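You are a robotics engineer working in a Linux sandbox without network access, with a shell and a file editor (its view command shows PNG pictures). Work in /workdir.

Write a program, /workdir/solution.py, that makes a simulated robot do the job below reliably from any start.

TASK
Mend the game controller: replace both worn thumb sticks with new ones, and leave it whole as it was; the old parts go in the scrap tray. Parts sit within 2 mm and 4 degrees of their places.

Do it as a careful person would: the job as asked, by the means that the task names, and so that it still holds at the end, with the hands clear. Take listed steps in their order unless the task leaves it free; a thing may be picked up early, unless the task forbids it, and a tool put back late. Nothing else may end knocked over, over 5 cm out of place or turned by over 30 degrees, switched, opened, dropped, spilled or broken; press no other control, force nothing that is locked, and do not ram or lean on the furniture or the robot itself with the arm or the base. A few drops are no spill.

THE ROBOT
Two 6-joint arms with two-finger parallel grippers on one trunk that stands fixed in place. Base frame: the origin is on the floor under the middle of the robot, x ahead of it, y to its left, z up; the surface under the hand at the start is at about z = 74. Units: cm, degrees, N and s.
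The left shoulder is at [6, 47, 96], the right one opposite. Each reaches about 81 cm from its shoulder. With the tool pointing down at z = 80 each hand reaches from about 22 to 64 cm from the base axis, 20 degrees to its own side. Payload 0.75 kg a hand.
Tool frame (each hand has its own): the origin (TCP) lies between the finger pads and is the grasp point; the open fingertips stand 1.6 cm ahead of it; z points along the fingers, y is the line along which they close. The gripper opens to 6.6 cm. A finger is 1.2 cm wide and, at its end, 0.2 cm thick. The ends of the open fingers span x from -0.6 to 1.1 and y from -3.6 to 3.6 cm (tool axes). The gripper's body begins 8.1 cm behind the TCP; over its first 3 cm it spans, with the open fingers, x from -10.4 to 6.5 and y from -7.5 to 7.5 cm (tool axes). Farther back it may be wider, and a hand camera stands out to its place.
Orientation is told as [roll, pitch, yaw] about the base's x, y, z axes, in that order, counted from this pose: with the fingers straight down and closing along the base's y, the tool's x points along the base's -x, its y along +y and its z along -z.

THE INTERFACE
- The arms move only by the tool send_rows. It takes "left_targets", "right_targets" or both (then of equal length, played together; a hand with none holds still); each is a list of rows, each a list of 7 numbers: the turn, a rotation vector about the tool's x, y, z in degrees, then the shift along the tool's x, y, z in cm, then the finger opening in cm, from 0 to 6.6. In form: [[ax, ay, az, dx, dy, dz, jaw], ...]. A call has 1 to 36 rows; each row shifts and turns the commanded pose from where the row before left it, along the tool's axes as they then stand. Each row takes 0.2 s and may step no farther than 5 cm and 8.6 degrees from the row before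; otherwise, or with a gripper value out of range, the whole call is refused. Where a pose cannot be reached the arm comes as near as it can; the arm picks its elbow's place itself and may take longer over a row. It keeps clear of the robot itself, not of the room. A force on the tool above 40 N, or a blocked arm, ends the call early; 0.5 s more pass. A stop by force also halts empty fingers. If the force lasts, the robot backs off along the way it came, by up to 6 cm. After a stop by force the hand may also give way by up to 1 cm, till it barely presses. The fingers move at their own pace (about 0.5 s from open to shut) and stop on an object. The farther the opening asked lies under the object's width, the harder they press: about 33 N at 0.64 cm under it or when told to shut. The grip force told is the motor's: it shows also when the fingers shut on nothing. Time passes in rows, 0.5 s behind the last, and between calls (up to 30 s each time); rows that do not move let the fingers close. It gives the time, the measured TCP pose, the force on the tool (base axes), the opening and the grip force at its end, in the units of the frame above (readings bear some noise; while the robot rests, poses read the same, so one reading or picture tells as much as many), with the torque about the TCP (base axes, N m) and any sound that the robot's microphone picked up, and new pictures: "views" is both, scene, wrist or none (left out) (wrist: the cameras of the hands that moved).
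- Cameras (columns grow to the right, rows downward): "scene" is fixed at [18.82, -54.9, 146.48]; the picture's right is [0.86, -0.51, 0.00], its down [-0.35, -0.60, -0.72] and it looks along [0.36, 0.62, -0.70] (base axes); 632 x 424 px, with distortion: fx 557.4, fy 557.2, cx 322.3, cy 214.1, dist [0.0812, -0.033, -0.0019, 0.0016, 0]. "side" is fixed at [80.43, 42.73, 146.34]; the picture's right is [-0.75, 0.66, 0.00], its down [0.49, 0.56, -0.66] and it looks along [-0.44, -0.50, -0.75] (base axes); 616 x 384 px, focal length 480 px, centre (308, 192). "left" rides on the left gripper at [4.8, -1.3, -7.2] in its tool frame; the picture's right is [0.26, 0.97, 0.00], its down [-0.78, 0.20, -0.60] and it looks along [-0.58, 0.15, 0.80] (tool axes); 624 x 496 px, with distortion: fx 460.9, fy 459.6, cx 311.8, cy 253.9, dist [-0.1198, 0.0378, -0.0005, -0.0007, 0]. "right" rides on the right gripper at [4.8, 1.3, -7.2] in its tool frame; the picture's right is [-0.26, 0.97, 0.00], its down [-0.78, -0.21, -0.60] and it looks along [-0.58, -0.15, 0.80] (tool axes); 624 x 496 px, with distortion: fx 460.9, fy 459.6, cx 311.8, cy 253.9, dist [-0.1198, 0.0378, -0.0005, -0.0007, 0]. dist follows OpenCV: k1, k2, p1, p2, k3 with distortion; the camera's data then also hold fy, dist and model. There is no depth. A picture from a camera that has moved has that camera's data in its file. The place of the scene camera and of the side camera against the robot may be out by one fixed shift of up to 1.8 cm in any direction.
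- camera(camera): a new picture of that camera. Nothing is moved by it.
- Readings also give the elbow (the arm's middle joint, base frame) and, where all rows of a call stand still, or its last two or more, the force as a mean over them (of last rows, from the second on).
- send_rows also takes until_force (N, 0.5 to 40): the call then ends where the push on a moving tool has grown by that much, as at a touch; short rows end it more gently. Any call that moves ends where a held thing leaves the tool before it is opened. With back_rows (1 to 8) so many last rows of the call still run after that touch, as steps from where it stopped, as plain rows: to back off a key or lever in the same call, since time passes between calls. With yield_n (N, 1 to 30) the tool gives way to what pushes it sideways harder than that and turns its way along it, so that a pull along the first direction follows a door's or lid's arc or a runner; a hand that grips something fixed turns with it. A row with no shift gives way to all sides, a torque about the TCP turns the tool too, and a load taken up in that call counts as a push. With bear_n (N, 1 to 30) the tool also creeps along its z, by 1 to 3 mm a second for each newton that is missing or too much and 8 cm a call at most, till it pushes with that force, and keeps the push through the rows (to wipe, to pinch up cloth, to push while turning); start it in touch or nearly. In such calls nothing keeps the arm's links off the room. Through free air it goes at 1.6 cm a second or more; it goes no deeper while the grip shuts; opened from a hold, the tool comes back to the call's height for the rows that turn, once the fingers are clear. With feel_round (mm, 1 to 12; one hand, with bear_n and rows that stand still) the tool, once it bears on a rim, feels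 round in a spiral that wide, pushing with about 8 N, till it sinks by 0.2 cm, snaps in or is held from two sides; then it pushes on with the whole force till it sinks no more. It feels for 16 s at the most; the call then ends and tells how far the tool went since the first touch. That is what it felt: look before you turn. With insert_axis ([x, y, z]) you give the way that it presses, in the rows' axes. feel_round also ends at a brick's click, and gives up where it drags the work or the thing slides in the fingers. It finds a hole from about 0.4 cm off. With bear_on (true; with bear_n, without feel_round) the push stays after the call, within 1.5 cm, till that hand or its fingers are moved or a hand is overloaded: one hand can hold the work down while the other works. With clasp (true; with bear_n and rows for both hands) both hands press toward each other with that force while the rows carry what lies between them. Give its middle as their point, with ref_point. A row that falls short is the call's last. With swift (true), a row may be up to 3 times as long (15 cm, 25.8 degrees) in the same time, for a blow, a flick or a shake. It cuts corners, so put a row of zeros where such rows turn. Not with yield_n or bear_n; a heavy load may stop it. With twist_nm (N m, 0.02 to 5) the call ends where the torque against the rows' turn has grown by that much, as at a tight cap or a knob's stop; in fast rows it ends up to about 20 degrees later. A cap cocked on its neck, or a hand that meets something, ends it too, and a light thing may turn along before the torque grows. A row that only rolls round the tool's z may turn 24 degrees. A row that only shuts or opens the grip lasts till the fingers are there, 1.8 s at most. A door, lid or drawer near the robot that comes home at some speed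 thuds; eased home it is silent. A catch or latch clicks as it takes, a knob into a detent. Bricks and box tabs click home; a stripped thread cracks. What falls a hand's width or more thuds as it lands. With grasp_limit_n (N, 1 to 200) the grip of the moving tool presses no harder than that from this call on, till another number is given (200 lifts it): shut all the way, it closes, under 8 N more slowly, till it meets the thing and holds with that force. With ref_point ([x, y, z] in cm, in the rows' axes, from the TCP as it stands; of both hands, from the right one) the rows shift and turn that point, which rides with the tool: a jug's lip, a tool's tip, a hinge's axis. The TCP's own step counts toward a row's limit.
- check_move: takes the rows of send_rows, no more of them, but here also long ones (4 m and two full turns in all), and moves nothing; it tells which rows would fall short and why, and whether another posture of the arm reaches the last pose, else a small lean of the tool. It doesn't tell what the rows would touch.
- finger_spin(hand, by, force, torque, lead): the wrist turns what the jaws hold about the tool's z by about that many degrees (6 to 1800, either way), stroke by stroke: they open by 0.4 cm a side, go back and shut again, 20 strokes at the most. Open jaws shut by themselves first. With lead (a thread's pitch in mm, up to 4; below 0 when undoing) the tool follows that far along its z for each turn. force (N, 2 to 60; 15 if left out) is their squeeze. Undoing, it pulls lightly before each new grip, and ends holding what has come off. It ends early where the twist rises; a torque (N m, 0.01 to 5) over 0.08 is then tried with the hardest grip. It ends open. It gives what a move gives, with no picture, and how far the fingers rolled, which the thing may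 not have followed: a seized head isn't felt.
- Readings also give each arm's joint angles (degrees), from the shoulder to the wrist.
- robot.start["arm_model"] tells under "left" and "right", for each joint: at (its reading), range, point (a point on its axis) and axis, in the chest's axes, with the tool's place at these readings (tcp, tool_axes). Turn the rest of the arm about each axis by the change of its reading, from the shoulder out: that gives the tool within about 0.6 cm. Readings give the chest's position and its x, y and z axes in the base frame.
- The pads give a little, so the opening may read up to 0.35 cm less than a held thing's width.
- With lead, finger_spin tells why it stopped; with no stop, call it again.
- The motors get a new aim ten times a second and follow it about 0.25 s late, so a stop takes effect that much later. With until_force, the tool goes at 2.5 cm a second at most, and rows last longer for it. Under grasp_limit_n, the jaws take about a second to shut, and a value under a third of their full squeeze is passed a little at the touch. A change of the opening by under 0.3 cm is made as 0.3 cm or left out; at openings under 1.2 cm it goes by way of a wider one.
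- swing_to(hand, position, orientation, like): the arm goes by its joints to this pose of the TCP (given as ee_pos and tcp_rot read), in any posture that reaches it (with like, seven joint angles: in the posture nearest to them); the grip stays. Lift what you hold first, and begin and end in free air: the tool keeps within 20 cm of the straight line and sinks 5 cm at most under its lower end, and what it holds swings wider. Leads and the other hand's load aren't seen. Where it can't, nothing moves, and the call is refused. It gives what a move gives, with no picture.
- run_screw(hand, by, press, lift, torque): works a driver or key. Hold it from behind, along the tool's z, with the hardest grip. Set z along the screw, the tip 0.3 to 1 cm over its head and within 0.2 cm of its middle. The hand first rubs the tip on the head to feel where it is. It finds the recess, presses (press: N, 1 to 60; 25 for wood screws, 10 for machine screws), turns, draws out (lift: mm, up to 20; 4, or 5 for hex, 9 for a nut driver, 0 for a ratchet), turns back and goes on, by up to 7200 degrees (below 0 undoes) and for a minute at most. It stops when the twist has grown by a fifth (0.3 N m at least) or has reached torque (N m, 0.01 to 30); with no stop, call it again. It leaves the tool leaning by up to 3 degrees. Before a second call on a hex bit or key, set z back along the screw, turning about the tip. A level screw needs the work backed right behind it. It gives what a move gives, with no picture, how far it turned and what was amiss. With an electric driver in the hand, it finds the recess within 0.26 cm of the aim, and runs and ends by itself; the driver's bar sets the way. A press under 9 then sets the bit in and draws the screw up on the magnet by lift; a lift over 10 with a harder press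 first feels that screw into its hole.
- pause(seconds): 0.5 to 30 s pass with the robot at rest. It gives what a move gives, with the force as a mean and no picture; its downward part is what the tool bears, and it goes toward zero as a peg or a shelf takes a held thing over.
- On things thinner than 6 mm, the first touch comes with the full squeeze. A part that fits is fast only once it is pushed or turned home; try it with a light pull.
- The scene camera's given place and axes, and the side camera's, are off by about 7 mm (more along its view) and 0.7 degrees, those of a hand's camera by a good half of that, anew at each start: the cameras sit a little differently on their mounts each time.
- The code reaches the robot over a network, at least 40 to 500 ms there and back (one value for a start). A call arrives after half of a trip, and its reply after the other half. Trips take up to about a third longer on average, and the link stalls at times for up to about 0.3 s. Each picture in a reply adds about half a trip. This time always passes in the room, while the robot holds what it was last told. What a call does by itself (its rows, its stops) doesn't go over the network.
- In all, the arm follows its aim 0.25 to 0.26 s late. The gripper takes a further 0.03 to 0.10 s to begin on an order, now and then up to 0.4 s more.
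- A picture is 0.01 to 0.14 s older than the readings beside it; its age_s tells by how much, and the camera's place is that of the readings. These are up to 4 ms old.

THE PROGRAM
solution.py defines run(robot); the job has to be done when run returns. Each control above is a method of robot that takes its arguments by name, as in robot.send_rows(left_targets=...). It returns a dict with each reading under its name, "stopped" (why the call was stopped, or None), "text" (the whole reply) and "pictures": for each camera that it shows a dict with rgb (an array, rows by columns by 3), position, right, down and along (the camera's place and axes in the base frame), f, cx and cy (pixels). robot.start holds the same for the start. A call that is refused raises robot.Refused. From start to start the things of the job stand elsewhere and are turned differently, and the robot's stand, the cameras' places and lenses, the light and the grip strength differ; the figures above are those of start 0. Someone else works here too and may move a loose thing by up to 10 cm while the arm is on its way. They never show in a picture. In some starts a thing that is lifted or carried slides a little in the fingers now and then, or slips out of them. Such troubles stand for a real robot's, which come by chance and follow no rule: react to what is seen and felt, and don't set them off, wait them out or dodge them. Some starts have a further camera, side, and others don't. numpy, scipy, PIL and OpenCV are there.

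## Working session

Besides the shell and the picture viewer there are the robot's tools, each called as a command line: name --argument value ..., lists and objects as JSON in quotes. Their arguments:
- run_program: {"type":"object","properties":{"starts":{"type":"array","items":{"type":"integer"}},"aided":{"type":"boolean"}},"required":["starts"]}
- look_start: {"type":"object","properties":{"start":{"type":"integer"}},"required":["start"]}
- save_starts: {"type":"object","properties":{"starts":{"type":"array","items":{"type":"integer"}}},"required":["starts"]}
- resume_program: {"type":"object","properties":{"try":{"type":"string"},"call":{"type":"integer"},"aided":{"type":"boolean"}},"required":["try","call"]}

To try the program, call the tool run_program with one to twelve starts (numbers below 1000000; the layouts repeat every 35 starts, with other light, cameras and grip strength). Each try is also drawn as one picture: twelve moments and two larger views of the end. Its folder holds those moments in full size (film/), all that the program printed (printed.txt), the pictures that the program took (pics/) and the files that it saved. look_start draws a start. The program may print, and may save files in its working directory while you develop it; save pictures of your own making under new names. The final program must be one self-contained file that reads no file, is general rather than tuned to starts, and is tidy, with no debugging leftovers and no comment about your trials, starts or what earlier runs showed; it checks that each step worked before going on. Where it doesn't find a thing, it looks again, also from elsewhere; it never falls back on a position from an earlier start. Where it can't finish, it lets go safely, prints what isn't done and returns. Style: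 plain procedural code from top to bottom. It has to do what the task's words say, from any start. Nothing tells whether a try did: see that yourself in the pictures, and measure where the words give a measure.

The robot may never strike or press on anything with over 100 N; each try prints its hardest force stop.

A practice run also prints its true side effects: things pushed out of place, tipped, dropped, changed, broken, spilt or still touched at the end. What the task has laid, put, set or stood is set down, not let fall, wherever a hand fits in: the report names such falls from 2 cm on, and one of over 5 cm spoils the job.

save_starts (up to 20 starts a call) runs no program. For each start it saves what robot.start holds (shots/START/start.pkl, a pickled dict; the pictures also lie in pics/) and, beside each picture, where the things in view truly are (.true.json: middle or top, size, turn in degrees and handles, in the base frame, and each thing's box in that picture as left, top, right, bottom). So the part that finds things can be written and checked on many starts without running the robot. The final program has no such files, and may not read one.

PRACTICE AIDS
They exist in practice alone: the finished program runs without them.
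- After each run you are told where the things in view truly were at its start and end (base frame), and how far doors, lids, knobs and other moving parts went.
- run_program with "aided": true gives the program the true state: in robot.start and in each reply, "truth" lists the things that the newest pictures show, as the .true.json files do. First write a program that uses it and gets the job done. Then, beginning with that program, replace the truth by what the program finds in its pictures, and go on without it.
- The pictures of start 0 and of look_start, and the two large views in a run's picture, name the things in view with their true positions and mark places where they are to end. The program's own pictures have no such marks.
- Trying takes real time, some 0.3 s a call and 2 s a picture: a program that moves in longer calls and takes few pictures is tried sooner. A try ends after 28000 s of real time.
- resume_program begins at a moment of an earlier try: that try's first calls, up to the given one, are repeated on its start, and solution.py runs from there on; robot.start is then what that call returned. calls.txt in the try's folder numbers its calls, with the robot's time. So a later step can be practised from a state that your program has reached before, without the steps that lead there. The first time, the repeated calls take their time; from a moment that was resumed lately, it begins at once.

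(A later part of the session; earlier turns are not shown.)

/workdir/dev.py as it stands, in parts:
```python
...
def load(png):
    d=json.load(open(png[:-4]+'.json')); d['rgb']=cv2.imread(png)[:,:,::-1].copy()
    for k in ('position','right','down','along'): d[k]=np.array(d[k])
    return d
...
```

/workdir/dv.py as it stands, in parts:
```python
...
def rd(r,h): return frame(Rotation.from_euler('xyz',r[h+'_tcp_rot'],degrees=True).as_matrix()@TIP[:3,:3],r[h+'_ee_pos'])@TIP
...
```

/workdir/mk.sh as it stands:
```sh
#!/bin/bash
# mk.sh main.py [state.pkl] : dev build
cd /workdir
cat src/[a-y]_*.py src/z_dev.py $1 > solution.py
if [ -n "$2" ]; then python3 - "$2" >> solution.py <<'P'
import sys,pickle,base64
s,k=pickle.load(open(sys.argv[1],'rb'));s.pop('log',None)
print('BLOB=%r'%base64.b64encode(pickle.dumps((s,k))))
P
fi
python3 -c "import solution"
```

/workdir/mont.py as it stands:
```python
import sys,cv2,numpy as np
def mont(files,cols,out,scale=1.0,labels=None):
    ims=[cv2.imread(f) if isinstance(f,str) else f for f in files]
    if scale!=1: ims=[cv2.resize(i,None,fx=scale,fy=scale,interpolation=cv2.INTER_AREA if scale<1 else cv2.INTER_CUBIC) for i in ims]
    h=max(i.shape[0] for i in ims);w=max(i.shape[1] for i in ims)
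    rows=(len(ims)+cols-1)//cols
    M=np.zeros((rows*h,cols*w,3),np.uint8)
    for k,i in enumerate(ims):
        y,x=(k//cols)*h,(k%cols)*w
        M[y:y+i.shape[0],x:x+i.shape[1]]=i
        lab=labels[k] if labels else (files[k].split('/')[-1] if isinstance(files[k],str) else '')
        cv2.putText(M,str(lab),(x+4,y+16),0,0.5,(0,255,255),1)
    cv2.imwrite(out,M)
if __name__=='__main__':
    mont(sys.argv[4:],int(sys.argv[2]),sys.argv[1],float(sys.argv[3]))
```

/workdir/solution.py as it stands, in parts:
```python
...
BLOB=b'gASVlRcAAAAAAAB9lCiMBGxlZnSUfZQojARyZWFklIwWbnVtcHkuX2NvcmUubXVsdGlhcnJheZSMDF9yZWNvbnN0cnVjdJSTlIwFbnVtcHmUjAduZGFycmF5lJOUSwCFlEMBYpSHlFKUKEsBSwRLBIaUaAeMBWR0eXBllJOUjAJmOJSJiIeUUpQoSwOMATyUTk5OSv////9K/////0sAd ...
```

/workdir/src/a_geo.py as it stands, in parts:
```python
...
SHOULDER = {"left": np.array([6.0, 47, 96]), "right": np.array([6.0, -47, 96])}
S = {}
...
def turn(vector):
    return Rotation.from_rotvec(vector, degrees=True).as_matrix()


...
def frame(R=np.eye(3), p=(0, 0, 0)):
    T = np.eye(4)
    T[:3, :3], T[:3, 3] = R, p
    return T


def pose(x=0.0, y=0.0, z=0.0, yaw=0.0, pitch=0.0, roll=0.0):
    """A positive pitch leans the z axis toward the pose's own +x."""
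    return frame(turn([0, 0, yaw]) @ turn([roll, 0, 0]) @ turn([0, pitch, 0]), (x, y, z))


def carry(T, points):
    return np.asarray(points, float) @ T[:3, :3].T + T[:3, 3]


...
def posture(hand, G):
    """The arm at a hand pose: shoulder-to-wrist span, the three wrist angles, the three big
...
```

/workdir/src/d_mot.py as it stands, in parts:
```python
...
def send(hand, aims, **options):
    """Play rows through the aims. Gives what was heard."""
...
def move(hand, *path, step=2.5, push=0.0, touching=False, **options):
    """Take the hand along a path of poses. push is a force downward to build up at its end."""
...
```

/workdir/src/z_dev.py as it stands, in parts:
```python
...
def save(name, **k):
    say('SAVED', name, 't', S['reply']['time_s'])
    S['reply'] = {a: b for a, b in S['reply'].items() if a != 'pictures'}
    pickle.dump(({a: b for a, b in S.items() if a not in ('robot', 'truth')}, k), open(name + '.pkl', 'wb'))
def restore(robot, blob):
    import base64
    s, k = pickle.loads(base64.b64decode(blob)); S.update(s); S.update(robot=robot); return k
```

```bash
cd /workdir && cat > e4.py <<'E'
def about(G, p, a, d): return frame(turn(a * d), p - turn(a * d) @ p) @ G
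def run(robot):
    k = restore(robot, BLOB); h = 'left'; W = k['W']
    move(h, W @ pose(0, 0, 5, 180, 20)); S['log'] = []
    A = S[h]['aim']; span, w, q, tw = posture(h, A); wc = carry(A, (0.36, 0, 21.55)); side = tw[:3, 1]
    out = np.cross(side, [0, 0, 1]); el = SHOULDER[h] + 30.6 * (np.cos(np.radians(q[1])) * out - [0, 0, np.sin(np.radians(q[1]))])
    fore = (wc - el) / norm(wc - el); pit = turn(fore * w[0]) @ side
    for name, p, a, st, n in (('base', SHOULDER[h], np.array([0, 0, 1.]), 0.15, 5), ('sh', SHOULDER[h], side, 0.3, 6), ('el', el, side, 0.25, 5), ('roll', wc, fore, 0.25, 4), ('pitch', wc, pit, 0.25, 5)):
        d = 0
        for s in [-1] * n + [1] * (2 * n) + [-1] * (n + 2):
            d += s * st; send(h, [about(A, p, a, d)] * 2); S['log'][-1]['j'] = name
        for _ in range(2): send(h, [about(A, p, a, d)] * 2); S['log'][-1]['j'] = name
        A = S[h]['aim']
    save('state')
E
./mk.sh e4.py runs/011_start1/state.pkl
```

```text
(no output)
```

resume_program --try "runs/011_start1" --call 99

```text
start 1: the program ran to its end; ended at 258 s after 121 calls; force stops 0; side effects: none; picture: runs/013_start1/film.png
truly, at the start (base frame, cm): game controller middle [37.7, 6.8, 75.1], turned -104.0 degrees; new thumb stick middle [48.6, 10.4, 75.3], turned 78.0 degrees; new thumb stick middle [51.2, 18.1, 75.3], turned -68.0 degrees; stick retainer middle [39.8, 6.3, 75.7], turned -104.0 degrees; controller faceplate middle [40.1, 6.2, 76.1], turned -104.0 degrees; worn thumb stick middle [40.3, 8.5, 76.6], turned -104.0 degrees; worn thumb stick middle [39.2, 4.1, 76.6], turned -104.0 degrees; scrap top [48.8, -12.0, 74.4], turned -90.0 degrees; scrap tray middle [48.8, -12.0, 75.4], turned -90.0 degrees; cloth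 tray middle [41.8, -35.0, 75.1], turned -90.0 degrees; flat battery middle [41.8, 51.0, 75.4], turned -90.0 degrees; phone frame middle [32.6, 51.0, 75.4], turned -90.0 degrees; large parts rest middle [41.8, 51.0, 74.9], turned -90.0 degrees; phone back shell middle [51.0, 51.0, 75.5], turned -90.0 degrees; controller leaflet middle [70.4, 8.6, 87.3], turned -87.0 degrees
truly, at the end (base frame, cm): game controller middle [38.3, 7.3, 75.1], turned -105.0 degrees; new thumb stick middle [48.6, 10.4, 75.3], turned 78.0 degrees; new thumb stick middle [51.2, 18.1, 75.3], turned -68.0 degrees; stick retainer middle [38.3, 26.7, 74.4], turned -106.0 degrees; controller faceplate middle [30.3, 26.8, 74.6], turned -106.0 degrees; worn thumb stick middle [44.2, 30.0, 75.3], turned -105.0 degrees; worn thumb stick middle [44.4, 23.6, 75.3], turned -106.0 degrees; scrap top [48.8, -12.0, 74.4], turned -90.0 degrees; scrap tray middle [48.8, -12.0, 75.4], turned -90.0 degrees; cloth tray middle [41.8, -35.0, 75.1], turned -90.0 degrees; controller leaflet middle [70.4, 8.6, 87.3], turned -87.0 degrees; flat battery middle [41.8, 51.0, 75.4], turned -90.0 degrees; large parts rest middle [41.8, 51.0, 74.9], turned -90.0 degrees
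```

```bash
cd /workdir && cat > t12.py <<'E'
from dv import *
s,k=pickle.load(open(sys.argv[1],'rb'))
def Q(G): _,w,q,_=posture('left',G);return np.r_[q,w]
L=s['log'];a0=Q(L[0]['aim']);q0=np.array(L[0]['r']['left_joint angles'])
for l in L:
    a=Q(l['aim']);q=Q(rd(l['r'],'left'));jq=np.array(l['r']['left_joint angles'])
    print('%-5s'%l.get('j',''),'aim',' '.join('%5.2f'%v for v in (a-a0)[:5]),'| q',' '.join('%5.2f'%v for v in (q-a0)[:5]),'| raw',' '.join('%4.1f'%v for v in (jq-q0)[[0,1,3,4,5]]),l['r']['left_contact_force'])
E
python3 t12.py runs/013_start1/state.pkl
```

```text
base  aim  0.00  0.00  0.00  0.00  0.00 | q  0.11  1.25 -0.54  0.73  0.03 | raw  0.0  0.0  0.0  0.0  0.0 [6.3, -4.8, -2.9]
base  aim -0.15  0.00 -0.00  0.00  0.00 | q  0.11  1.28 -0.49  0.72  0.38 | raw  0.0  0.0  0.1  0.0  0.3 [2.2, -1.7, -3.1]
base  aim -0.30  0.00 -0.00 -0.00  0.00 | q  0.06  1.25 -0.43  0.58  0.35 | raw  0.1  0.0  0.1  0.1  0.3 [2.7, -3.1, -2.2]
base  aim -0.45  0.00  0.00 -0.00  0.00 | q -0.16  1.20 -0.37  0.58  0.34 | raw  0.3  0.0  0.1  0.1  0.3 [3.1, -2.9, -2.8]
base  aim -0.60  0.00 -0.00 -0.00  0.00 | q -0.35  1.15 -0.33  0.51  0.13 | raw  0.5 -0.1  0.1  0.2  0.2 [3.1, -2.5, -3.6]
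base  aim -0.45  0.00  0.00 -0.00 -0.00 | q -0.35  1.14 -0.35  0.51  0.20 | raw  0.5 -0.1  0.1  0.2  0.2 [1.2, -1.3, -1.6]
base  aim -0.30  0.00 -0.00 -0.00 -0.00 | q -0.34  1.17 -0.45  0.41  0.28 | raw  0.5 -0.1  0.1  0.3  0.2 [4.4, -3.6, -2.6]
base  aim -0.15  0.00 -0.00 -0.00  0.00 | q -0.34  1.11 -0.39  0.33  0.11 | raw  0.5 -0.1  0.1  0.4  0.1 [3.3, -2.3, -2.4]
base  aim -0.00  0.00 -0.00 -0.00  0.00 | q -0.19  1.10 -0.39  0.31  0.23 | raw  0.3 -0.1  0.1  0.4  0.2 [2.9, -2.3, -3.7]
base  aim  0.15  0.00 -0.00 -0.00 -0.00 | q -0.05  1.08 -0.38  0.31  0.26 | raw  0.2 -0.2  0.1  0.4  0.2 [2.1, -2.8, -2.7]
base  aim  0.30  0.00  0.00 -0.00 -0.00 | q  0.10  1.04 -0.34  0.31  0.24 | raw  0.0 -0.2  0.1  0.4  0.2 [2.2, -3.1, -2.3]
base  aim  0.45  0.00 -0.00 -0.00 -0.00 | q  0.24  1.09 -0.42  0.32  0.28 | raw -0.1 -0.2  0.1  0.4  0.2 [2.8, -2.4, -1.8]
base  aim  0.60  0.00 -0.00 -0.00 -0.00 | q  0.41  1.03 -0.32  0.31  0.23 | raw -0.3 -0.2  0.1  0.4  0.3 [2.9, -2.5, -1.9]
base  aim  0.75  0.00  0.00 -0.00 -0.00 | q  0.59  1.05 -0.38  0.33  0.26 | raw -0.5 -0.2  0.1  0.4  0.3 [2.3, -2.5, -2.5]
base  aim  0.90  0.00 -0.00 -0.00 -0.00 | q  0.77  1.03 -0.37  0.33  0.26 | raw -0.6 -0.2  0.1  0.4  0.3 [2.2, -2.2, -2.6]
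base  aim  0.75  0.00  0.00 -0.00 -0.00 | q  0.77  1.02 -0.38  0.34  0.27 | raw -0.7 -0.2  0.2  0.4  0.3 [2.9, -2.7, -1.7]
base  aim  0.60  0.00 -0.00 -0.00 -0.00 | q  0.77  1.01 -0.38  0.34  0.28 | raw -0.7 -0.3  0.2  0.4  0.3 [2.3, -2.7, -1.5]
base  aim  0.45  0.00 -0.00 -0.00 -0.00 | q  0.77  0.99 -0.38  0.35  0.31 | raw -0.7 -0.3  0.2  0.4  0.3 [3.1, -1.7, -2.3]
base  aim  0.30  0.00 -0.00 -0.00 -0.00 | q  0.75  0.97 -0.33  0.21  0.29 | raw -0.6 -0.3  0.2  0.4  0.3 [3.0, -1.0, -1.8]
base  aim  0.15  0.00 -0.00 -0.00 -0.00 | q  0.56  0.94 -0.30  0.21  0.26 | raw -0.4 -0.3  0.2  0.4  0.3 [3.1, -2.1, -2.5]
base  aim -0.00  0.00 -0.00 -0.00 -0.00 | q  0.27  0.92 -0.28  0.63  0.20 | raw -0.1 -0.3  0.2  0.0  0.3 [2.8, -1.2, -2.4]
base  aim -0.15  0.00 -0.00 -0.00 -0.00 | q  0.06  0.92 -0.35  0.66  0.22 | raw  0.1 -0.3  0.2  0.0  0.2 [3.3, -2.9, -1.4]
base  aim -0.15  0.00 -0.00 -0.00 -0.00 | q  0.06  0.91 -0.35  0.67  0.23 | raw  0.1 -0.4  0.2  0.0  0.2 [4.3, -2.9, -2.8]
base  aim -0.15  0.00 -0.00 -0.00 -0.00 | q  0.05  0.90 -0.35  0.67  0.23 | raw  0.1 -0.4  0.2  0.0  0.2 [2.9, -2.7, -1.4]
sh    aim -0.15 -0.30 -0.00  0.00 -0.00 | q  0.05  0.87 -0.34  0.58  0.13 | raw  0.1 -0.4  0.2  0.1  0.0 [5.2, -3.6, -2.8]
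sh    aim -0.15 -0.60  0.00  0.00 -0.00 | q  0.05  0.84 -0.35  0.59  0.17 | raw  0.1 -0.4  0.2  0.1  0.1 [3.2, -2.2, -3.2]
sh    aim -0.15 -0.90  0.00  0.01 -0.00 | q  0.03  0.32 -0.22  0.53 -0.15 | raw  0.1 -0.9  0.2  0.2 -0.1 [6.2, -4.4, -2.8]
sh    aim -0.15 -1.20 -0.00  0.01 -0.00 | q  0.01  0.22 -0.27  0.50  0.31 | raw  0.1 -1.0  0.2  0.2  0.3 [1.6, -1.2, -3.7]
sh    aim -0.15 -1.50 -0.00  0.01 -0.00 | q  0.00 -0.01 -0.33  0.42  0.37 | raw  0.1 -1.3  0.2  0.3  0.3 [2.8, -2.4, -3.7]
sh    aim -0.15 -1.80 -0.00  0.01 -0.00 | q  0.04 -0.38 -0.32  0.78  0.39 | raw  0.1 -1.6  0.2 -0.1  0.3 [2.8, -1.3, -4.1]
sh    aim -0.15 -1.50 -0.00  0.01 -0.00 | q  0.02 -0.45 -0.36  0.78  0.17 | raw  0.1 -1.7  0.2 -0.1  0.0 [3.0, -0.7, -3.6]
sh    aim -0.15 -1.20 -0.00  0.01 -0.00 | q  0.01 -0.46 -0.24  0.73 -0.39 | raw  0.1 -1.7  0.3  0.0 -0.4 [5.2, -4.1, -1.1]
sh    aim -0.15 -0.90  0.00  0.01 -0.00 | q -0.01 -0.45 -0.22  0.20  0.02 | raw  0.1 -1.7  0.3  0.5  0.0 [-0.7, 0.0, -0.7]
sh    aim -0.15 -0.60  0.00  0.00 -0.00 | q -0.03 -0.44 -0.25  0.22 -0.03 | raw  0.1 -1.7  0.3  0.5 -0.1 [1.2, -0.9, 0.5]
sh    aim -0.15 -0.30 -0.00  0.00 -0.00 | q -0.04 -0.46 -0.18  0.20 -0.07 | raw  0.1 -1.7  0.3  0.5  0.0 [-1.0, 0.9, 1.1]
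sh    aim -0.15  0.00 -0.00 -0.00 -0.00 | q  0.00  0.06 -0.22  0.21  0.23 | raw  0.2 -1.2  0.3  0.4  0.2 [-3.5, 3.7, 0.9]
sh    aim -0.15  0.30  0.00 -0.00  0.00 | q -0.00  0.09 -0.23  0.26  0.01 | raw  0.2 -1.2  0.3  0.4  0.0 [-1.3, 1.1, 2.5]
sh    aim -0.15  0.60  0.00 -0.00  0.00 | q -0.01  0.46 -0.31  0.30  0.15 | raw  0.2 -0.8  0.3  0.4  0.0 [-1.8, 2.7, 2.8]
sh    aim -0.15  0.90 -0.00 -0.01  0.00 | q -0.02  0.87 -0.18  0.34  0.14 | raw  0.2 -0.4  0.3  0.3  0.2 [-5.2, 4.6, 1.1]
sh    aim -0.15  1.20  0.00 -0.01  0.00 | q -0.02  1.02 -0.28  0.35 -0.01 | raw  0.2 -0.2  0.3  0.3  0.0 [-2.7, 1.6, 2.2]
sh    aim -0.15  1.50  0.00 -0.01  0.00 | q -0.03  1.24 -0.25  0.40  0.17 | raw  0.2  0.0  0.3  0.2  0.2 [-1.2, 1.2, 1.8]
sh    aim -0.15  1.80 -0.00 -0.01  0.00 | q -0.02  1.30 -0.12  0.38 -0.23 | raw  0.2  0.1  0.4  0.3 -0.3 [1.5, -1.3, 1.6]
sh    aim -0.15  1.50  0.00 -0.01  0.00 | q -0.07  1.32 -0.13  0.43  0.05 | raw  0.2  0.1  0.4  0.3  0.0 [-2.4, 1.5, 1.3]
sh    aim -0.15  1.20  0.00 -0.01  0.00 | q -0.06  1.35 -0.20  0.44  0.09 | raw  0.2  0.1  0.4  0.2  0.0 [-1.2, 1.0, 1.1]
sh    aim -0.15  0.90  0.00 -0.01  0.00 | q -0.08  1.36 -0.16  0.50  0.26 | raw  0.2  0.1  0.4  0.2  0.3 [-4.0, 4.2, -0.3]
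sh    aim -0.15  0.60  0.00 -0.00  0.00 | q -0.03  1.32 -0.22  0.38  0.44 | raw  0.2  0.1  0.2  0.2  0.4 [-3.1, 3.5, -1.5]
sh    aim -0.15  0.30 -0.00 -0.00  0.00 | q -0.04  1.37 -0.34  0.31  0.38 | raw  0.2  0.1  0.2  0.4  0.3 [1.8, -1.6, -1.0]
sh    aim -0.15  0.00 -0.00 -0.00 -0.00 | q -0.04  1.32 -0.32  0.30  0.50 | raw  0.2  0.1  0.2  0.4  0.5 [-0.5, 0.3, -2.5]
sh    aim -0.15 -0.30 -0.00  0.00 -0.00 | q -0.08  1.06 -0.30  0.56  0.13 | raw  0.2 -0.2  0.2  0.1  0.2 [2.8, -2.3, -4.0]
sh    aim -0.15 -0.60  0.00  0.00 -0.00 | q -0.06  0.68 -0.37  0.59  0.15 | raw  0.2 -0.6  0.1  0.0  0.1 [4.9, -4.1, -2.6]
sh    aim -0.15 -0.60  0.00  0.00 -0.00 | q -0.07  0.64 -0.35  0.62  0.06 | raw  0.2 -0.6  0.1  0.0  0.1 [3.9, -2.8, -2.7]
sh    aim -0.15 -0.60  0.00  0.00 -0.00 | q -0.08  0.63 -0.37  0.64  0.08 | raw  0.2 -0.6  0.1  0.0  0.1 [3.6, -3.9, -2.9]
el    aim -0.15 -0.60 -0.25  0.00 -0.00 | q -0.07  0.67 -0.49  0.64  0.26 | raw  0.2 -0.6  0.1  0.1  0.2 [0.4, -0.7, -3.2]
el    aim -0.15 -0.60 -0.49  0.00 -0.01 | q -0.09  0.59 -0.83  0.69  0.58 | raw  0.2 -0.7 -0.3  0.1  0.5 [-1.4, 2.1, -3.0]
el    aim -0.15 -0.60 -0.74  0.01 -0.01 | q -0.07  0.56 -0.86  0.40  0.34 | raw  0.2 -0.7 -0.3  0.3  0.3 [0.5, -0.8, -2.4]
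el    aim -0.15 -0.60 -0.99  0.01 -0.01 | q -0.06  0.58 -1.16  0.39  0.55 | raw  0.2 -0.7 -0.6  0.3  0.5 [-1.9, 1.2, -3.0]
el    aim -0.15 -0.60 -1.23  0.01 -0.01 | q -0.08  0.54 -1.39  0.30  0.54 | raw  0.2 -0.7 -0.9  0.4  0.5 [-0.5, 0.6, -1.4]
el    aim -0.15 -0.60 -0.99  0.01 -0.01 | q -0.04  0.51 -1.37  0.04  0.10 | raw  0.2 -0.7 -0.9  0.6  0.1 [4.8, -3.9, -2.1]
el    aim -0.15 -0.60 -0.74  0.01 -0.01 | q -0.10  0.50 -1.44  0.61  0.12 | raw  0.2 -0.7 -0.9  0.2  0.1 [4.4, -3.7, -2.6]
el    aim -0.15 -0.60 -0.49  0.00 -0.01 | q -0.08  0.51 -1.26  0.62  0.11 | raw  0.2 -0.8 -0.7  0.1  0.0 [7.5, -3.9, -2.7]
el    aim -0.15 -0.60 -0.25  0.00 -0.00 | q -0.06  0.52 -0.98  0.56  0.13 | raw  0.2 -0.8 -0.4  0.1  0.0 [5.5, -3.8, -1.9]
el    aim -0.15 -0.60  0.00  0.00 -0.00 | q -0.09  0.41 -0.41  0.59 -0.12 | raw  0.2 -0.8  0.0  0.1 -0.1 [6.8, -5.0, -2.0]
el    aim -0.15 -0.60  0.25  0.00  0.00 | q -0.10  0.41 -0.32  0.70  0.22 | raw  0.2 -0.8  0.2  0.0  0.2 [1.1, -0.6, -2.1]
el    aim -0.15 -0.60  0.49  0.00  0.00 | q -0.08  0.40 -0.17  0.67  0.00 | raw  0.2 -0.8  0.4  0.0 -0.1 [6.3, -4.2, -1.6]
el    aim -0.15 -0.60  0.74  0.00  0.01 | q -0.13  0.38 -0.03  0.74 -0.03 | raw  0.2 -0.9  0.5  0.0  0.0 [4.9, -5.0, -1.9]
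el    aim -0.15 -0.60  0.99  0.00  0.01 | q -0.12  0.35  0.51  0.68 -0.09 | raw  0.2 -0.9  1.0  0.0 -0.1 [5.1, -4.0, -3.0]
el    aim -0.15 -0.60  1.23  0.00  0.01 | q -0.12  0.32  0.65  0.62 -0.12 | raw  0.3 -0.9  1.1  0.0 -0.1 [4.8, -4.2, -2.5]
el    aim -0.15 -0.60  0.99  0.00  0.01 | q -0.10  0.34  0.58  0.68  0.28 | raw  0.3 -0.9  1.1 -0.1  0.2 [3.2, -2.4, -1.4]
el    aim -0.15 -0.60  0.74  0.00  0.01 | q -0.13  0.33  0.54  0.80  0.43 | raw  0.3 -0.9  1.1 -0.1  0.4 [-1.5, 0.8, -1.8]
el    aim -0.15 -0.60  0.49  0.00  0.00 | q -0.12  0.26  0.37  0.71  0.35 | raw  0.3 -0.9  0.8 -0.1  0.4 [-2.8, 2.3, -1.9]
el    aim -0.15 -0.60  0.25  0.00  0.00 | q -0.15  0.29 -0.01  0.81  0.38 | raw  0.3 -0.9  0.5  0.0  0.4 [-3.6, 3.5, -1.1]
el    aim -0.15 -0.60  0.00  0.00 -0.00 | q -0.13  0.29 -0.05  0.69  0.40 | raw  0.3 -0.9  0.4  0.0  0.4 [-2.6, 1.6, -1.6]
el    aim -0.15 -0.60 -0.25  0.00 -0.00 | q -0.11  0.31 -0.56  0.60  0.42 | raw  0.3 -1.0  0.0  0.1  0.3 [-2.3, 1.2, -1.1]
el    aim -0.15 -0.60 -0.49  0.00 -0.01 | q -0.11  0.31 -0.59  0.52  0.33 | raw  0.3 -1.0  0.0  0.2  0.3 [-2.9, 2.2, -1.1]
el    aim -0.15 -0.60 -0.49  0.00 -0.01 | q -0.13  0.29 -0.59  0.53  0.34 | raw  0.3 -1.0 -0.1  0.2  0.2 [-2.2, 2.1, -1.4]
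el    aim -0.15 -0.60 -0.49  0.00 -0.01 | q -0.15  0.24 -0.54  0.56  0.24 | raw  0.3 -1.0 -0.1  0.2  0.2 [-1.6, 1.2, -0.5]
roll  aim -0.15 -0.60 -0.49 -0.24 -0.01 | q -0.11  0.24 -0.56  0.44  0.25 | raw  0.3 -1.0 -0.1  0.2  0.2 [-2.0, 1.1, -0.7]
roll  aim -0.14 -0.60 -0.50 -0.49 -0.01 | q -0.13  0.20 -0.60 -0.16  0.13 | raw  0.3 -1.0 -0.1  0.8  0.1 [-2.5, 1.3, -2.4]
roll  aim -0.14 -0.60 -0.50 -0.73 -0.01 | q -0.13  0.21 -0.65 -0.14  0.17 | raw  0.3 -1.0 -0.2  0.8  0.1 [-2.7, 0.5, -0.5]
roll  aim -0.14 -0.60 -0.50 -0.98 -0.01 | q -0.13  0.21 -0.70 -0.12  0.21 | raw  0.3 -1.0 -0.2  0.8  0.2 [-0.7, 1.4, -0.9]
roll  aim -0.14 -0.60 -0.50 -0.73 -0.01 | q -0.16  0.27 -0.81 -0.10  0.24 | raw  0.3 -1.0 -0.2  0.8  0.2 [-1.2, 1.8, -1.2]
roll  aim -0.14 -0.60 -0.50 -0.49 -0.01 | q -0.17  0.22 -0.74 -0.08  0.12 | raw  0.3 -1.0 -0.2  0.8  0.2 [0.2, -1.6, -1.0]
roll  aim -0.15 -0.60 -0.49 -0.24 -0.01 | q -0.15  0.24 -0.80  0.33  0.20 | raw  0.3 -1.0 -0.2  0.4  0.2 [-0.7, 0.7, -3.1]
roll  aim -0.15 -0.60 -0.49  0.00 -0.01 | q -0.14  0.25 -0.83  0.34  0.23 | raw  0.3 -1.0 -0.3  0.4  0.2 [2.9, -2.0, -2.5]
roll  aim -0.15 -0.60 -0.49  0.25 -0.01 | q -0.12  0.21 -0.77  0.64  0.08 | raw  0.3 -1.1 -0.3  0.0  0.1 [2.0, -0.3, -1.6]
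roll  aim -0.16 -0.60 -0.49  0.50 -0.01 | q -0.11  0.21 -0.79  0.67  0.01 | raw  0.3 -1.1 -0.3  0.0 -0.1 [4.7, -4.1, -1.4]
roll  aim -0.16 -0.60 -0.49  0.74 -0.01 | q -0.14  0.18 -0.81  1.10  0.02 | raw  0.3 -1.1 -0.2 -0.4 -0.1 [3.0, -2.6, -1.9]
roll  aim -0.16 -0.60 -0.48  0.99 -0.01 | q -0.16  0.15 -0.75  1.11 -0.06 | raw  0.3 -1.1 -0.2 -0.4 -0.1 [2.2, -3.6, -3.2]
roll  aim -0.16 -0.60 -0.49  0.74 -0.01 | q -0.15  0.13 -0.73  1.11 -0.06 | raw  0.3 -1.1 -0.2 -0.4 -0.1 [3.5, -3.6, -0.7]
roll  aim -0.16 -0.60 -0.49  0.50 -0.01 | q -0.15  0.12 -0.73  1.12 -0.04 | raw  0.3 -1.1 -0.2 -0.4 -0.1 [4.1, -3.7, -0.7]
roll  aim -0.15 -0.60 -0.49  0.25 -0.01 | q -0.15  0.10 -0.71  1.11 -0.06 | raw  0.3 -1.1 -0.2 -0.4 -0.1 [2.2, -1.8, -1.0]
roll  aim -0.15 -0.60 -0.49  0.00 -0.01 | q -0.11  0.11 -0.71  0.46 -0.11 | raw  0.3 -1.2 -0.2  0.2 -0.1 [3.5, -2.8, -1.2]
roll  aim -0.15 -0.60 -0.49 -0.24 -0.01 | q -0.11  0.11 -0.71  0.46 -0.11 | raw  0.3 -1.2 -0.2  0.2 -0.2 [4.3, -2.9, -0.3]
roll  aim -0.14 -0.60 -0.50 -0.49 -0.01 | q -0.10  0.08 -0.72  0.21  0.37 | raw  0.3 -1.2 -0.2  0.4  0.3 [-2.9, 0.7, -0.4]
roll  aim -0.14 -0.60 -0.50 -0.49 -0.01 | q -0.12  0.03 -0.67  0.24  0.27 | raw  0.3 -1.2 -0.2  0.4  0.3 [-1.7, 1.4, -1.3]
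roll  aim -0.14 -0.60 -0.50 -0.49 -0.01 | q -0.14  0.01 -0.68  0.26  0.24 | raw  0.3 -1.2 -0.2  0.5  0.3 [1.2, -0.5, -0.4]
pitch aim -0.14 -0.61 -0.49 -0.49 -0.26 | q -0.15  0.01 -0.70  0.27  0.25 | raw  0.3 -1.2 -0.2  0.5  0.3 [-2.4, 1.7, -0.4]
pitch aim -0.14 -0.61 -0.48 -0.49 -0.51 | q -0.16  0.07 -0.81 -0.04 -0.47 | raw  0.3 -1.2 -0.2  0.7 -0.5 [2.9, -1.3, -0.2]
pitch aim -0.15 -0.61 -0.47 -0.49 -0.77 | q -0.17  0.09 -0.85 -0.03 -0.45 | raw  0.3 -1.2 -0.2  0.7 -0.5 [-0.3, 0.7, -0.3]
pitch aim -0.15 -0.62 -0.47 -0.49 -1.02 | q -0.19  0.04 -0.80  0.00 -0.55 | raw  0.3 -1.2 -0.3  0.8 -0.5 [-2.6, 2.2, 0.0]
pitch aim -0.15 -0.62 -0.46 -0.48 -1.27 | q -0.13  0.04 -0.80 -0.10 -1.11 | raw  0.3 -1.2 -0.3  0.8 -1.2 [0.2, 0.4, -1.3]
pitch aim -0.15 -0.62 -0.47 -0.49 -1.02 | q -0.12  0.03 -0.81 -0.13 -1.00 | raw  0.3 -1.2 -0.3  0.8 -1.1 [1.0, -1.0, -0.2]
pitch aim -0.15 -0.61 -0.47 -0.49 -0.77 | q -0.13  0.09 -0.87 -0.15 -0.90 | raw  0.3 -1.2 -0.3  0.8 -1.0 [1.9, -1.4, -0.7]
pitch aim -0.14 -0.61 -0.48 -0.49 -0.51 | q -0.14  0.07 -0.76 -0.09 -0.87 | raw  0.3 -1.2 -0.2  0.8 -1.0 [3.1, -3.1, -1.5]
pitch aim -0.14 -0.61 -0.49 -0.49 -0.26 | q -0.15  0.02 -0.69 -0.10 -0.38 | raw  0.3 -1.2 -0.2  0.8 -0.4 [2.3, -1.3, -0.9]
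pitch aim -0.14 -0.60 -0.50 -0.49 -0.01 | q -0.15  0.01 -0.71 -0.04 -0.03 | raw  0.3 -1.2 -0.2  0.8 -0.2 [0.6, -1.7, -1.0]
pitch aim -0.14 -0.60 -0.50 -0.49  0.25 | q -0.14  0.05 -0.76 -0.09  0.18 | raw  0.3 -1.3 -0.2  0.8  0.1 [0.1, -0.4, -1.1]
pitch aim -0.14 -0.59 -0.51 -0.49  0.50 | q -0.17  0.01 -0.73 -0.02  0.38 | raw  0.3 -1.3 -0.2  0.7  0.3 [1.2, -0.2, -0.6]
pitch aim -0.14 -0.59 -0.52 -0.49  0.75 | q -0.16 -0.07 -0.63 -0.08  0.57 | raw  0.3 -1.3 -0.2  0.7  0.6 [-2.0, 1.3, -0.8]
pitch aim -0.14 -0.59 -0.53 -0.49  1.01 | q -0.17 -0.03 -0.74  0.02  0.84 | raw  0.3 -1.3 -0.2  0.7  0.7 [1.6, -2.2, -0.6]
pitch aim -0.14 -0.58 -0.53 -0.49  1.26 | q -0.17 -0.00 -0.76 -0.01  0.93 | raw  0.3 -1.3 -0.2  0.7  0.8 [1.4, -1.8, -1.2]
pitch aim -0.14 -0.59 -0.53 -0.49  1.01 | q -0.18 -0.05 -0.70 -0.02  0.91 | raw  0.3 -1.3 -0.2  0.7  0.9 [-0.3, 0.1, -0.1]
pitch aim -0.14 -0.59 -0.52 -0.49  0.75 | q -0.16 -0.04 -0.71 -0.11  0.80 | raw  0.3 -1.3 -0.2  0.8  0.8 [1.0, -0.4, -1.1]
pitch aim -0.14 -0.59 -0.51 -0.49  0.50 | q -0.16 -0.05 -0.71 -0.11  0.81 | raw  0.3 -1.3 -0.2  0.8  0.8 [-1.0, 0.6, -0.1]
pitch aim -0.14 -0.60 -0.50 -0.49  0.25 | q -0.15 -0.03 -0.79 -0.11  0.97 | raw  0.3 -1.3 -0.2  0.8  0.9 [-4.2, 3.4, -0.6]
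pitch aim -0.14 -0.60 -0.50 -0.49 -0.01 | q -0.13 -0.06 -0.69 -0.12 -0.10 | raw  0.3 -1.3 -0.2  0.7 -0.1 [2.7, -1.2, -1.0]
pitch aim -0.14 -0.61 -0.49 -0.49 -0.26 | q -0.15 -0.03 -0.77  0.01 -0.01 | raw  0.3 -1.3 -0.2  0.7 -0.1 [0.3, -0.3, -1.3]
pitch aim -0.14 -0.61 -0.48 -0.49 -0.51 | q -0.15 -0.06 -0.71 -0.10 -0.15 | raw  0.3 -1.3 -0.2  0.8 -0.2 [1.1, -0.7, -0.4]
pitch aim -0.14 -0.61 -0.48 -0.49 -0.51 | q -0.15 -0.06 -0.74 -0.09 -0.13 | raw  0.3 -1.3 -0.2  0.8 -0.2 [0.3, -0.5, 0.0]
pitch aim -0.14 -0.61 -0.48 -0.49 -0.51 | q -0.15 -0.06 -0.74 -0.09 -0.13 | raw  0.3 -1.3 -0.2  0.8 -0.2 [0.6, -0.1, -0.4]
```

```bash
cd /workdir && ls && cat mk.sh && wc -l src/*.py && cat src/a_geo.py
```

```text
ba.py
dev.py
dv.py
e1.py
e2.py
e3.py
e4.py
lay.py
log.txt
mk.sh
mont.py
mot0.py
pics
runs
shots
solution.py
src
start0
summ.py
t1.py
t10.py
t11.py
t12.py
t2.py
t3.py
t4.py
t5.py
t6.py
t7.py
t8.py
t9.py
v
vis0.py
#!/bin/bash
# mk.sh main.py [state.pkl] : dev build
cd /workdir
cat src/[a-y]_*.py src/z_dev.py $1 > solution.py
if [ -n "$2" ]; then python3 - "$2" >> solution.py <<'P'
import sys,pickle,base64
s,k=pickle.load(open(sys.argv[1],'rb'));s.pop('log',None)
print('BLOB=%r'%base64.b64encode(pickle.dumps((s,k))))
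P
fi
python3 -c "import solution"
  138 src/a_geo.py
  153 src/b_vis.py
   46 src/c_parts.py
  157 src/d_mot.py
   37 src/z_dev.py
  531 total
"""Replace both thumb sticks of the game controller.

The left hand works while the right hand holds the controller by a handle. Every part is
found by fitting its edges in the hand cameras. A hand's pose is that of the point between
its fingertips, with z up along the hand and y along the closing line. Units: cm, degrees, N.
"""
import cv2
import numpy as np
from numpy.linalg import inv, norm
from scipy.spatial.transform import Rotation

TABLE = 74.0
HANDS = ("left", "right")
SHOULDER = {"left": np.array([6.0, 47, 96]), "right": np.array([6.0, -47, 96])}
S = {}


class Trouble(Exception):
    """A step could not be done."""


# ---------------------------------------------------------------- geometry

def turn(vector):
    return Rotation.from_rotvec(vector, degrees=True).as_matrix()


def rotvec(R):
    return Rotation.from_matrix(R[:3, :3]).as_rotvec(degrees=True)


def frame(R=np.eye(3), p=(0, 0, 0)):
    T = np.eye(4)
    T[:3, :3], T[:3, 3] = R, p
    return T


def pose(x=0.0, y=0.0, z=0.0, yaw=0.0, pitch=0.0, roll=0.0):
    """A positive pitch leans the z axis toward the pose's own +x."""
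    return frame(turn([0, 0, yaw]) @ turn([roll, 0, 0]) @ turn([0, pitch, 0]), (x, y, z))


def carry(T, points):
    return np.asarray(points, float) @ T[:3, :3].T + T[:3, 3]


def gap(A, B):
    """Turn and shift from A to B, in base axes."""
    return np.r_[rotvec(B[:3, :3] @ A[:3, :3].T), B[:3, 3] - A[:3, 3]]


def moved(A, d):
    return frame(turn(d[:3]) @ A[:3, :3], A[:3, 3] + d[3:])


def raised(A, dz):
    return pose(z=dz) @ A


def wrap(angle):
    return (angle + 180) % 360 - 180


def lean_of(T):
    """The level rotation vector that takes the vertical to the pose's z axis."""
    axis = np.cross([0, 0, 1], T[:3, 2])
    return axis / max(norm(axis), 1e-9) * np.degrees(np.arctan2(norm(axis), T[2, 2]))


def yaw_of(T):
    R = turn(-lean_of(T)) @ T[:3, :3]
    return np.degrees(np.arctan2(R[1, 0], R[0, 0]))


def on_table(T):
    return pose(T[0, 3], T[1, 3], TABLE, yaw_of(T))


def apart(A, B):
    return norm(A[:2, 3] - B[:2, 3])


TIP = frame(np.diag([-1.0, 1, -1]), (0.36, 0, 1.55))


# ---------------------------------------------------------------- reach and room

def posture(hand, G):
    """The arm at a hand pose: shoulder-to-wrist span, the three wrist angles, the three big
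    joints' angles, and how the hand moves for one degree of each of those."""
    v = carry(G, (0.36, 0, 21.55)) - SHOULDER[hand]
    span = norm(v)
    up, out = np.array([0, 0, 1.0]), np.r_[v[:2], 0] / norm(v[:2])
    side = np.cross(up, out)
    upper, fore = 30.6, 30.0
    rise = np.arccos(min((span ** 2 + upper ** 2 - fore ** 2) / (2 * span * upper), 1)) + np.arcsin(v[2] / span)
    elbow = upper * (np.cos(rise) * out + np.sin(rise) * up)
    forearm = (v - elbow) / norm(v - elbow)
    R = np.c_[np.cross(side, forearm), side, forearm].T @ G[:3, :3] @ TIP[:3, :3]
    roll = np.degrees(np.arctan(R[1, 2] / (R[0, 2] + 1e-9)))
    R = turn([0, 0, -roll]) @ R
    wrist = np.array([roll, *np.degrees(np.arctan2((R[0, 2], R[1, 0]), (R[2, 2], R[1, 1])))])
    angles = np.degrees([np.arctan2(v[1], v[0]), -rise, rise - np.arcsin(forearm[2])])
    tip = G[:3, 3] - SHOULDER[hand]
    twists = np.array([[*a, *np.radians(np.cross(a, r))] for a, r in ((up, tip), (side, tip), (side, tip - elbow))]).T
    return span, wrist, angles, twists


def box(x0, x1, y0, y1, z0, z1):
    return np.array([[x0, y0, z0], [x1, y1, z1]], float)


def finger_boxes(jaw):
    boxes = []
    cuts = (-0.05, 0.4, 0.9, 1.5, 2.2, 3.2, 4.5, 6.5, 9.6)
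    for z0, z1 in zip(cuts, cuts[1:]):
        half, inner, outer = min(0.5 + 0.34 * z1, 3), jaw / 2 + 0.09 * min(z0, 5), jaw / 2 + 0.22 + 0.4 * z1
        boxes += [box(-half, half, inner, outer, z0, z1), box(-half, half, -outer, -inner, z0, z1)]
    return boxes


def hand_boxes(jaw):
    return [box(-2.4, 3.1, -7.5, 7.5, 9.6, 12.8), box(-6.2, -2.4, -2.4, 2.4, 7.8, 11.3),
            box(3, 10.8, -2.5, 2.5, 11.5, 16), box(-3, 3.7, -3.3, 3.3, 12.8, 25), *finger_boxes(jaw)]


def box_points(boxes, step=2.0):
    grids = [np.meshgrid(*[np.linspace(a, b, int((b - a) / step) + 2) for a, b in B.T]) for B in boxes]
    return np.concatenate([np.stack(g, -1).reshape(-1, 3) for g in grids])


def clearance(points, obstacles):
    """Least distance from the points to a list of (pose, box); negative inside."""
    least = 99.0
    for T, B in obstacles:
        d = abs(carry(inv(T), points) - B.mean(0)) - (B[1] - B[0]) / 2
        least = min(least, np.min(norm(np.maximum(d, 0), axis=1) + np.minimum(d.max(1), 0)))
    return least
```

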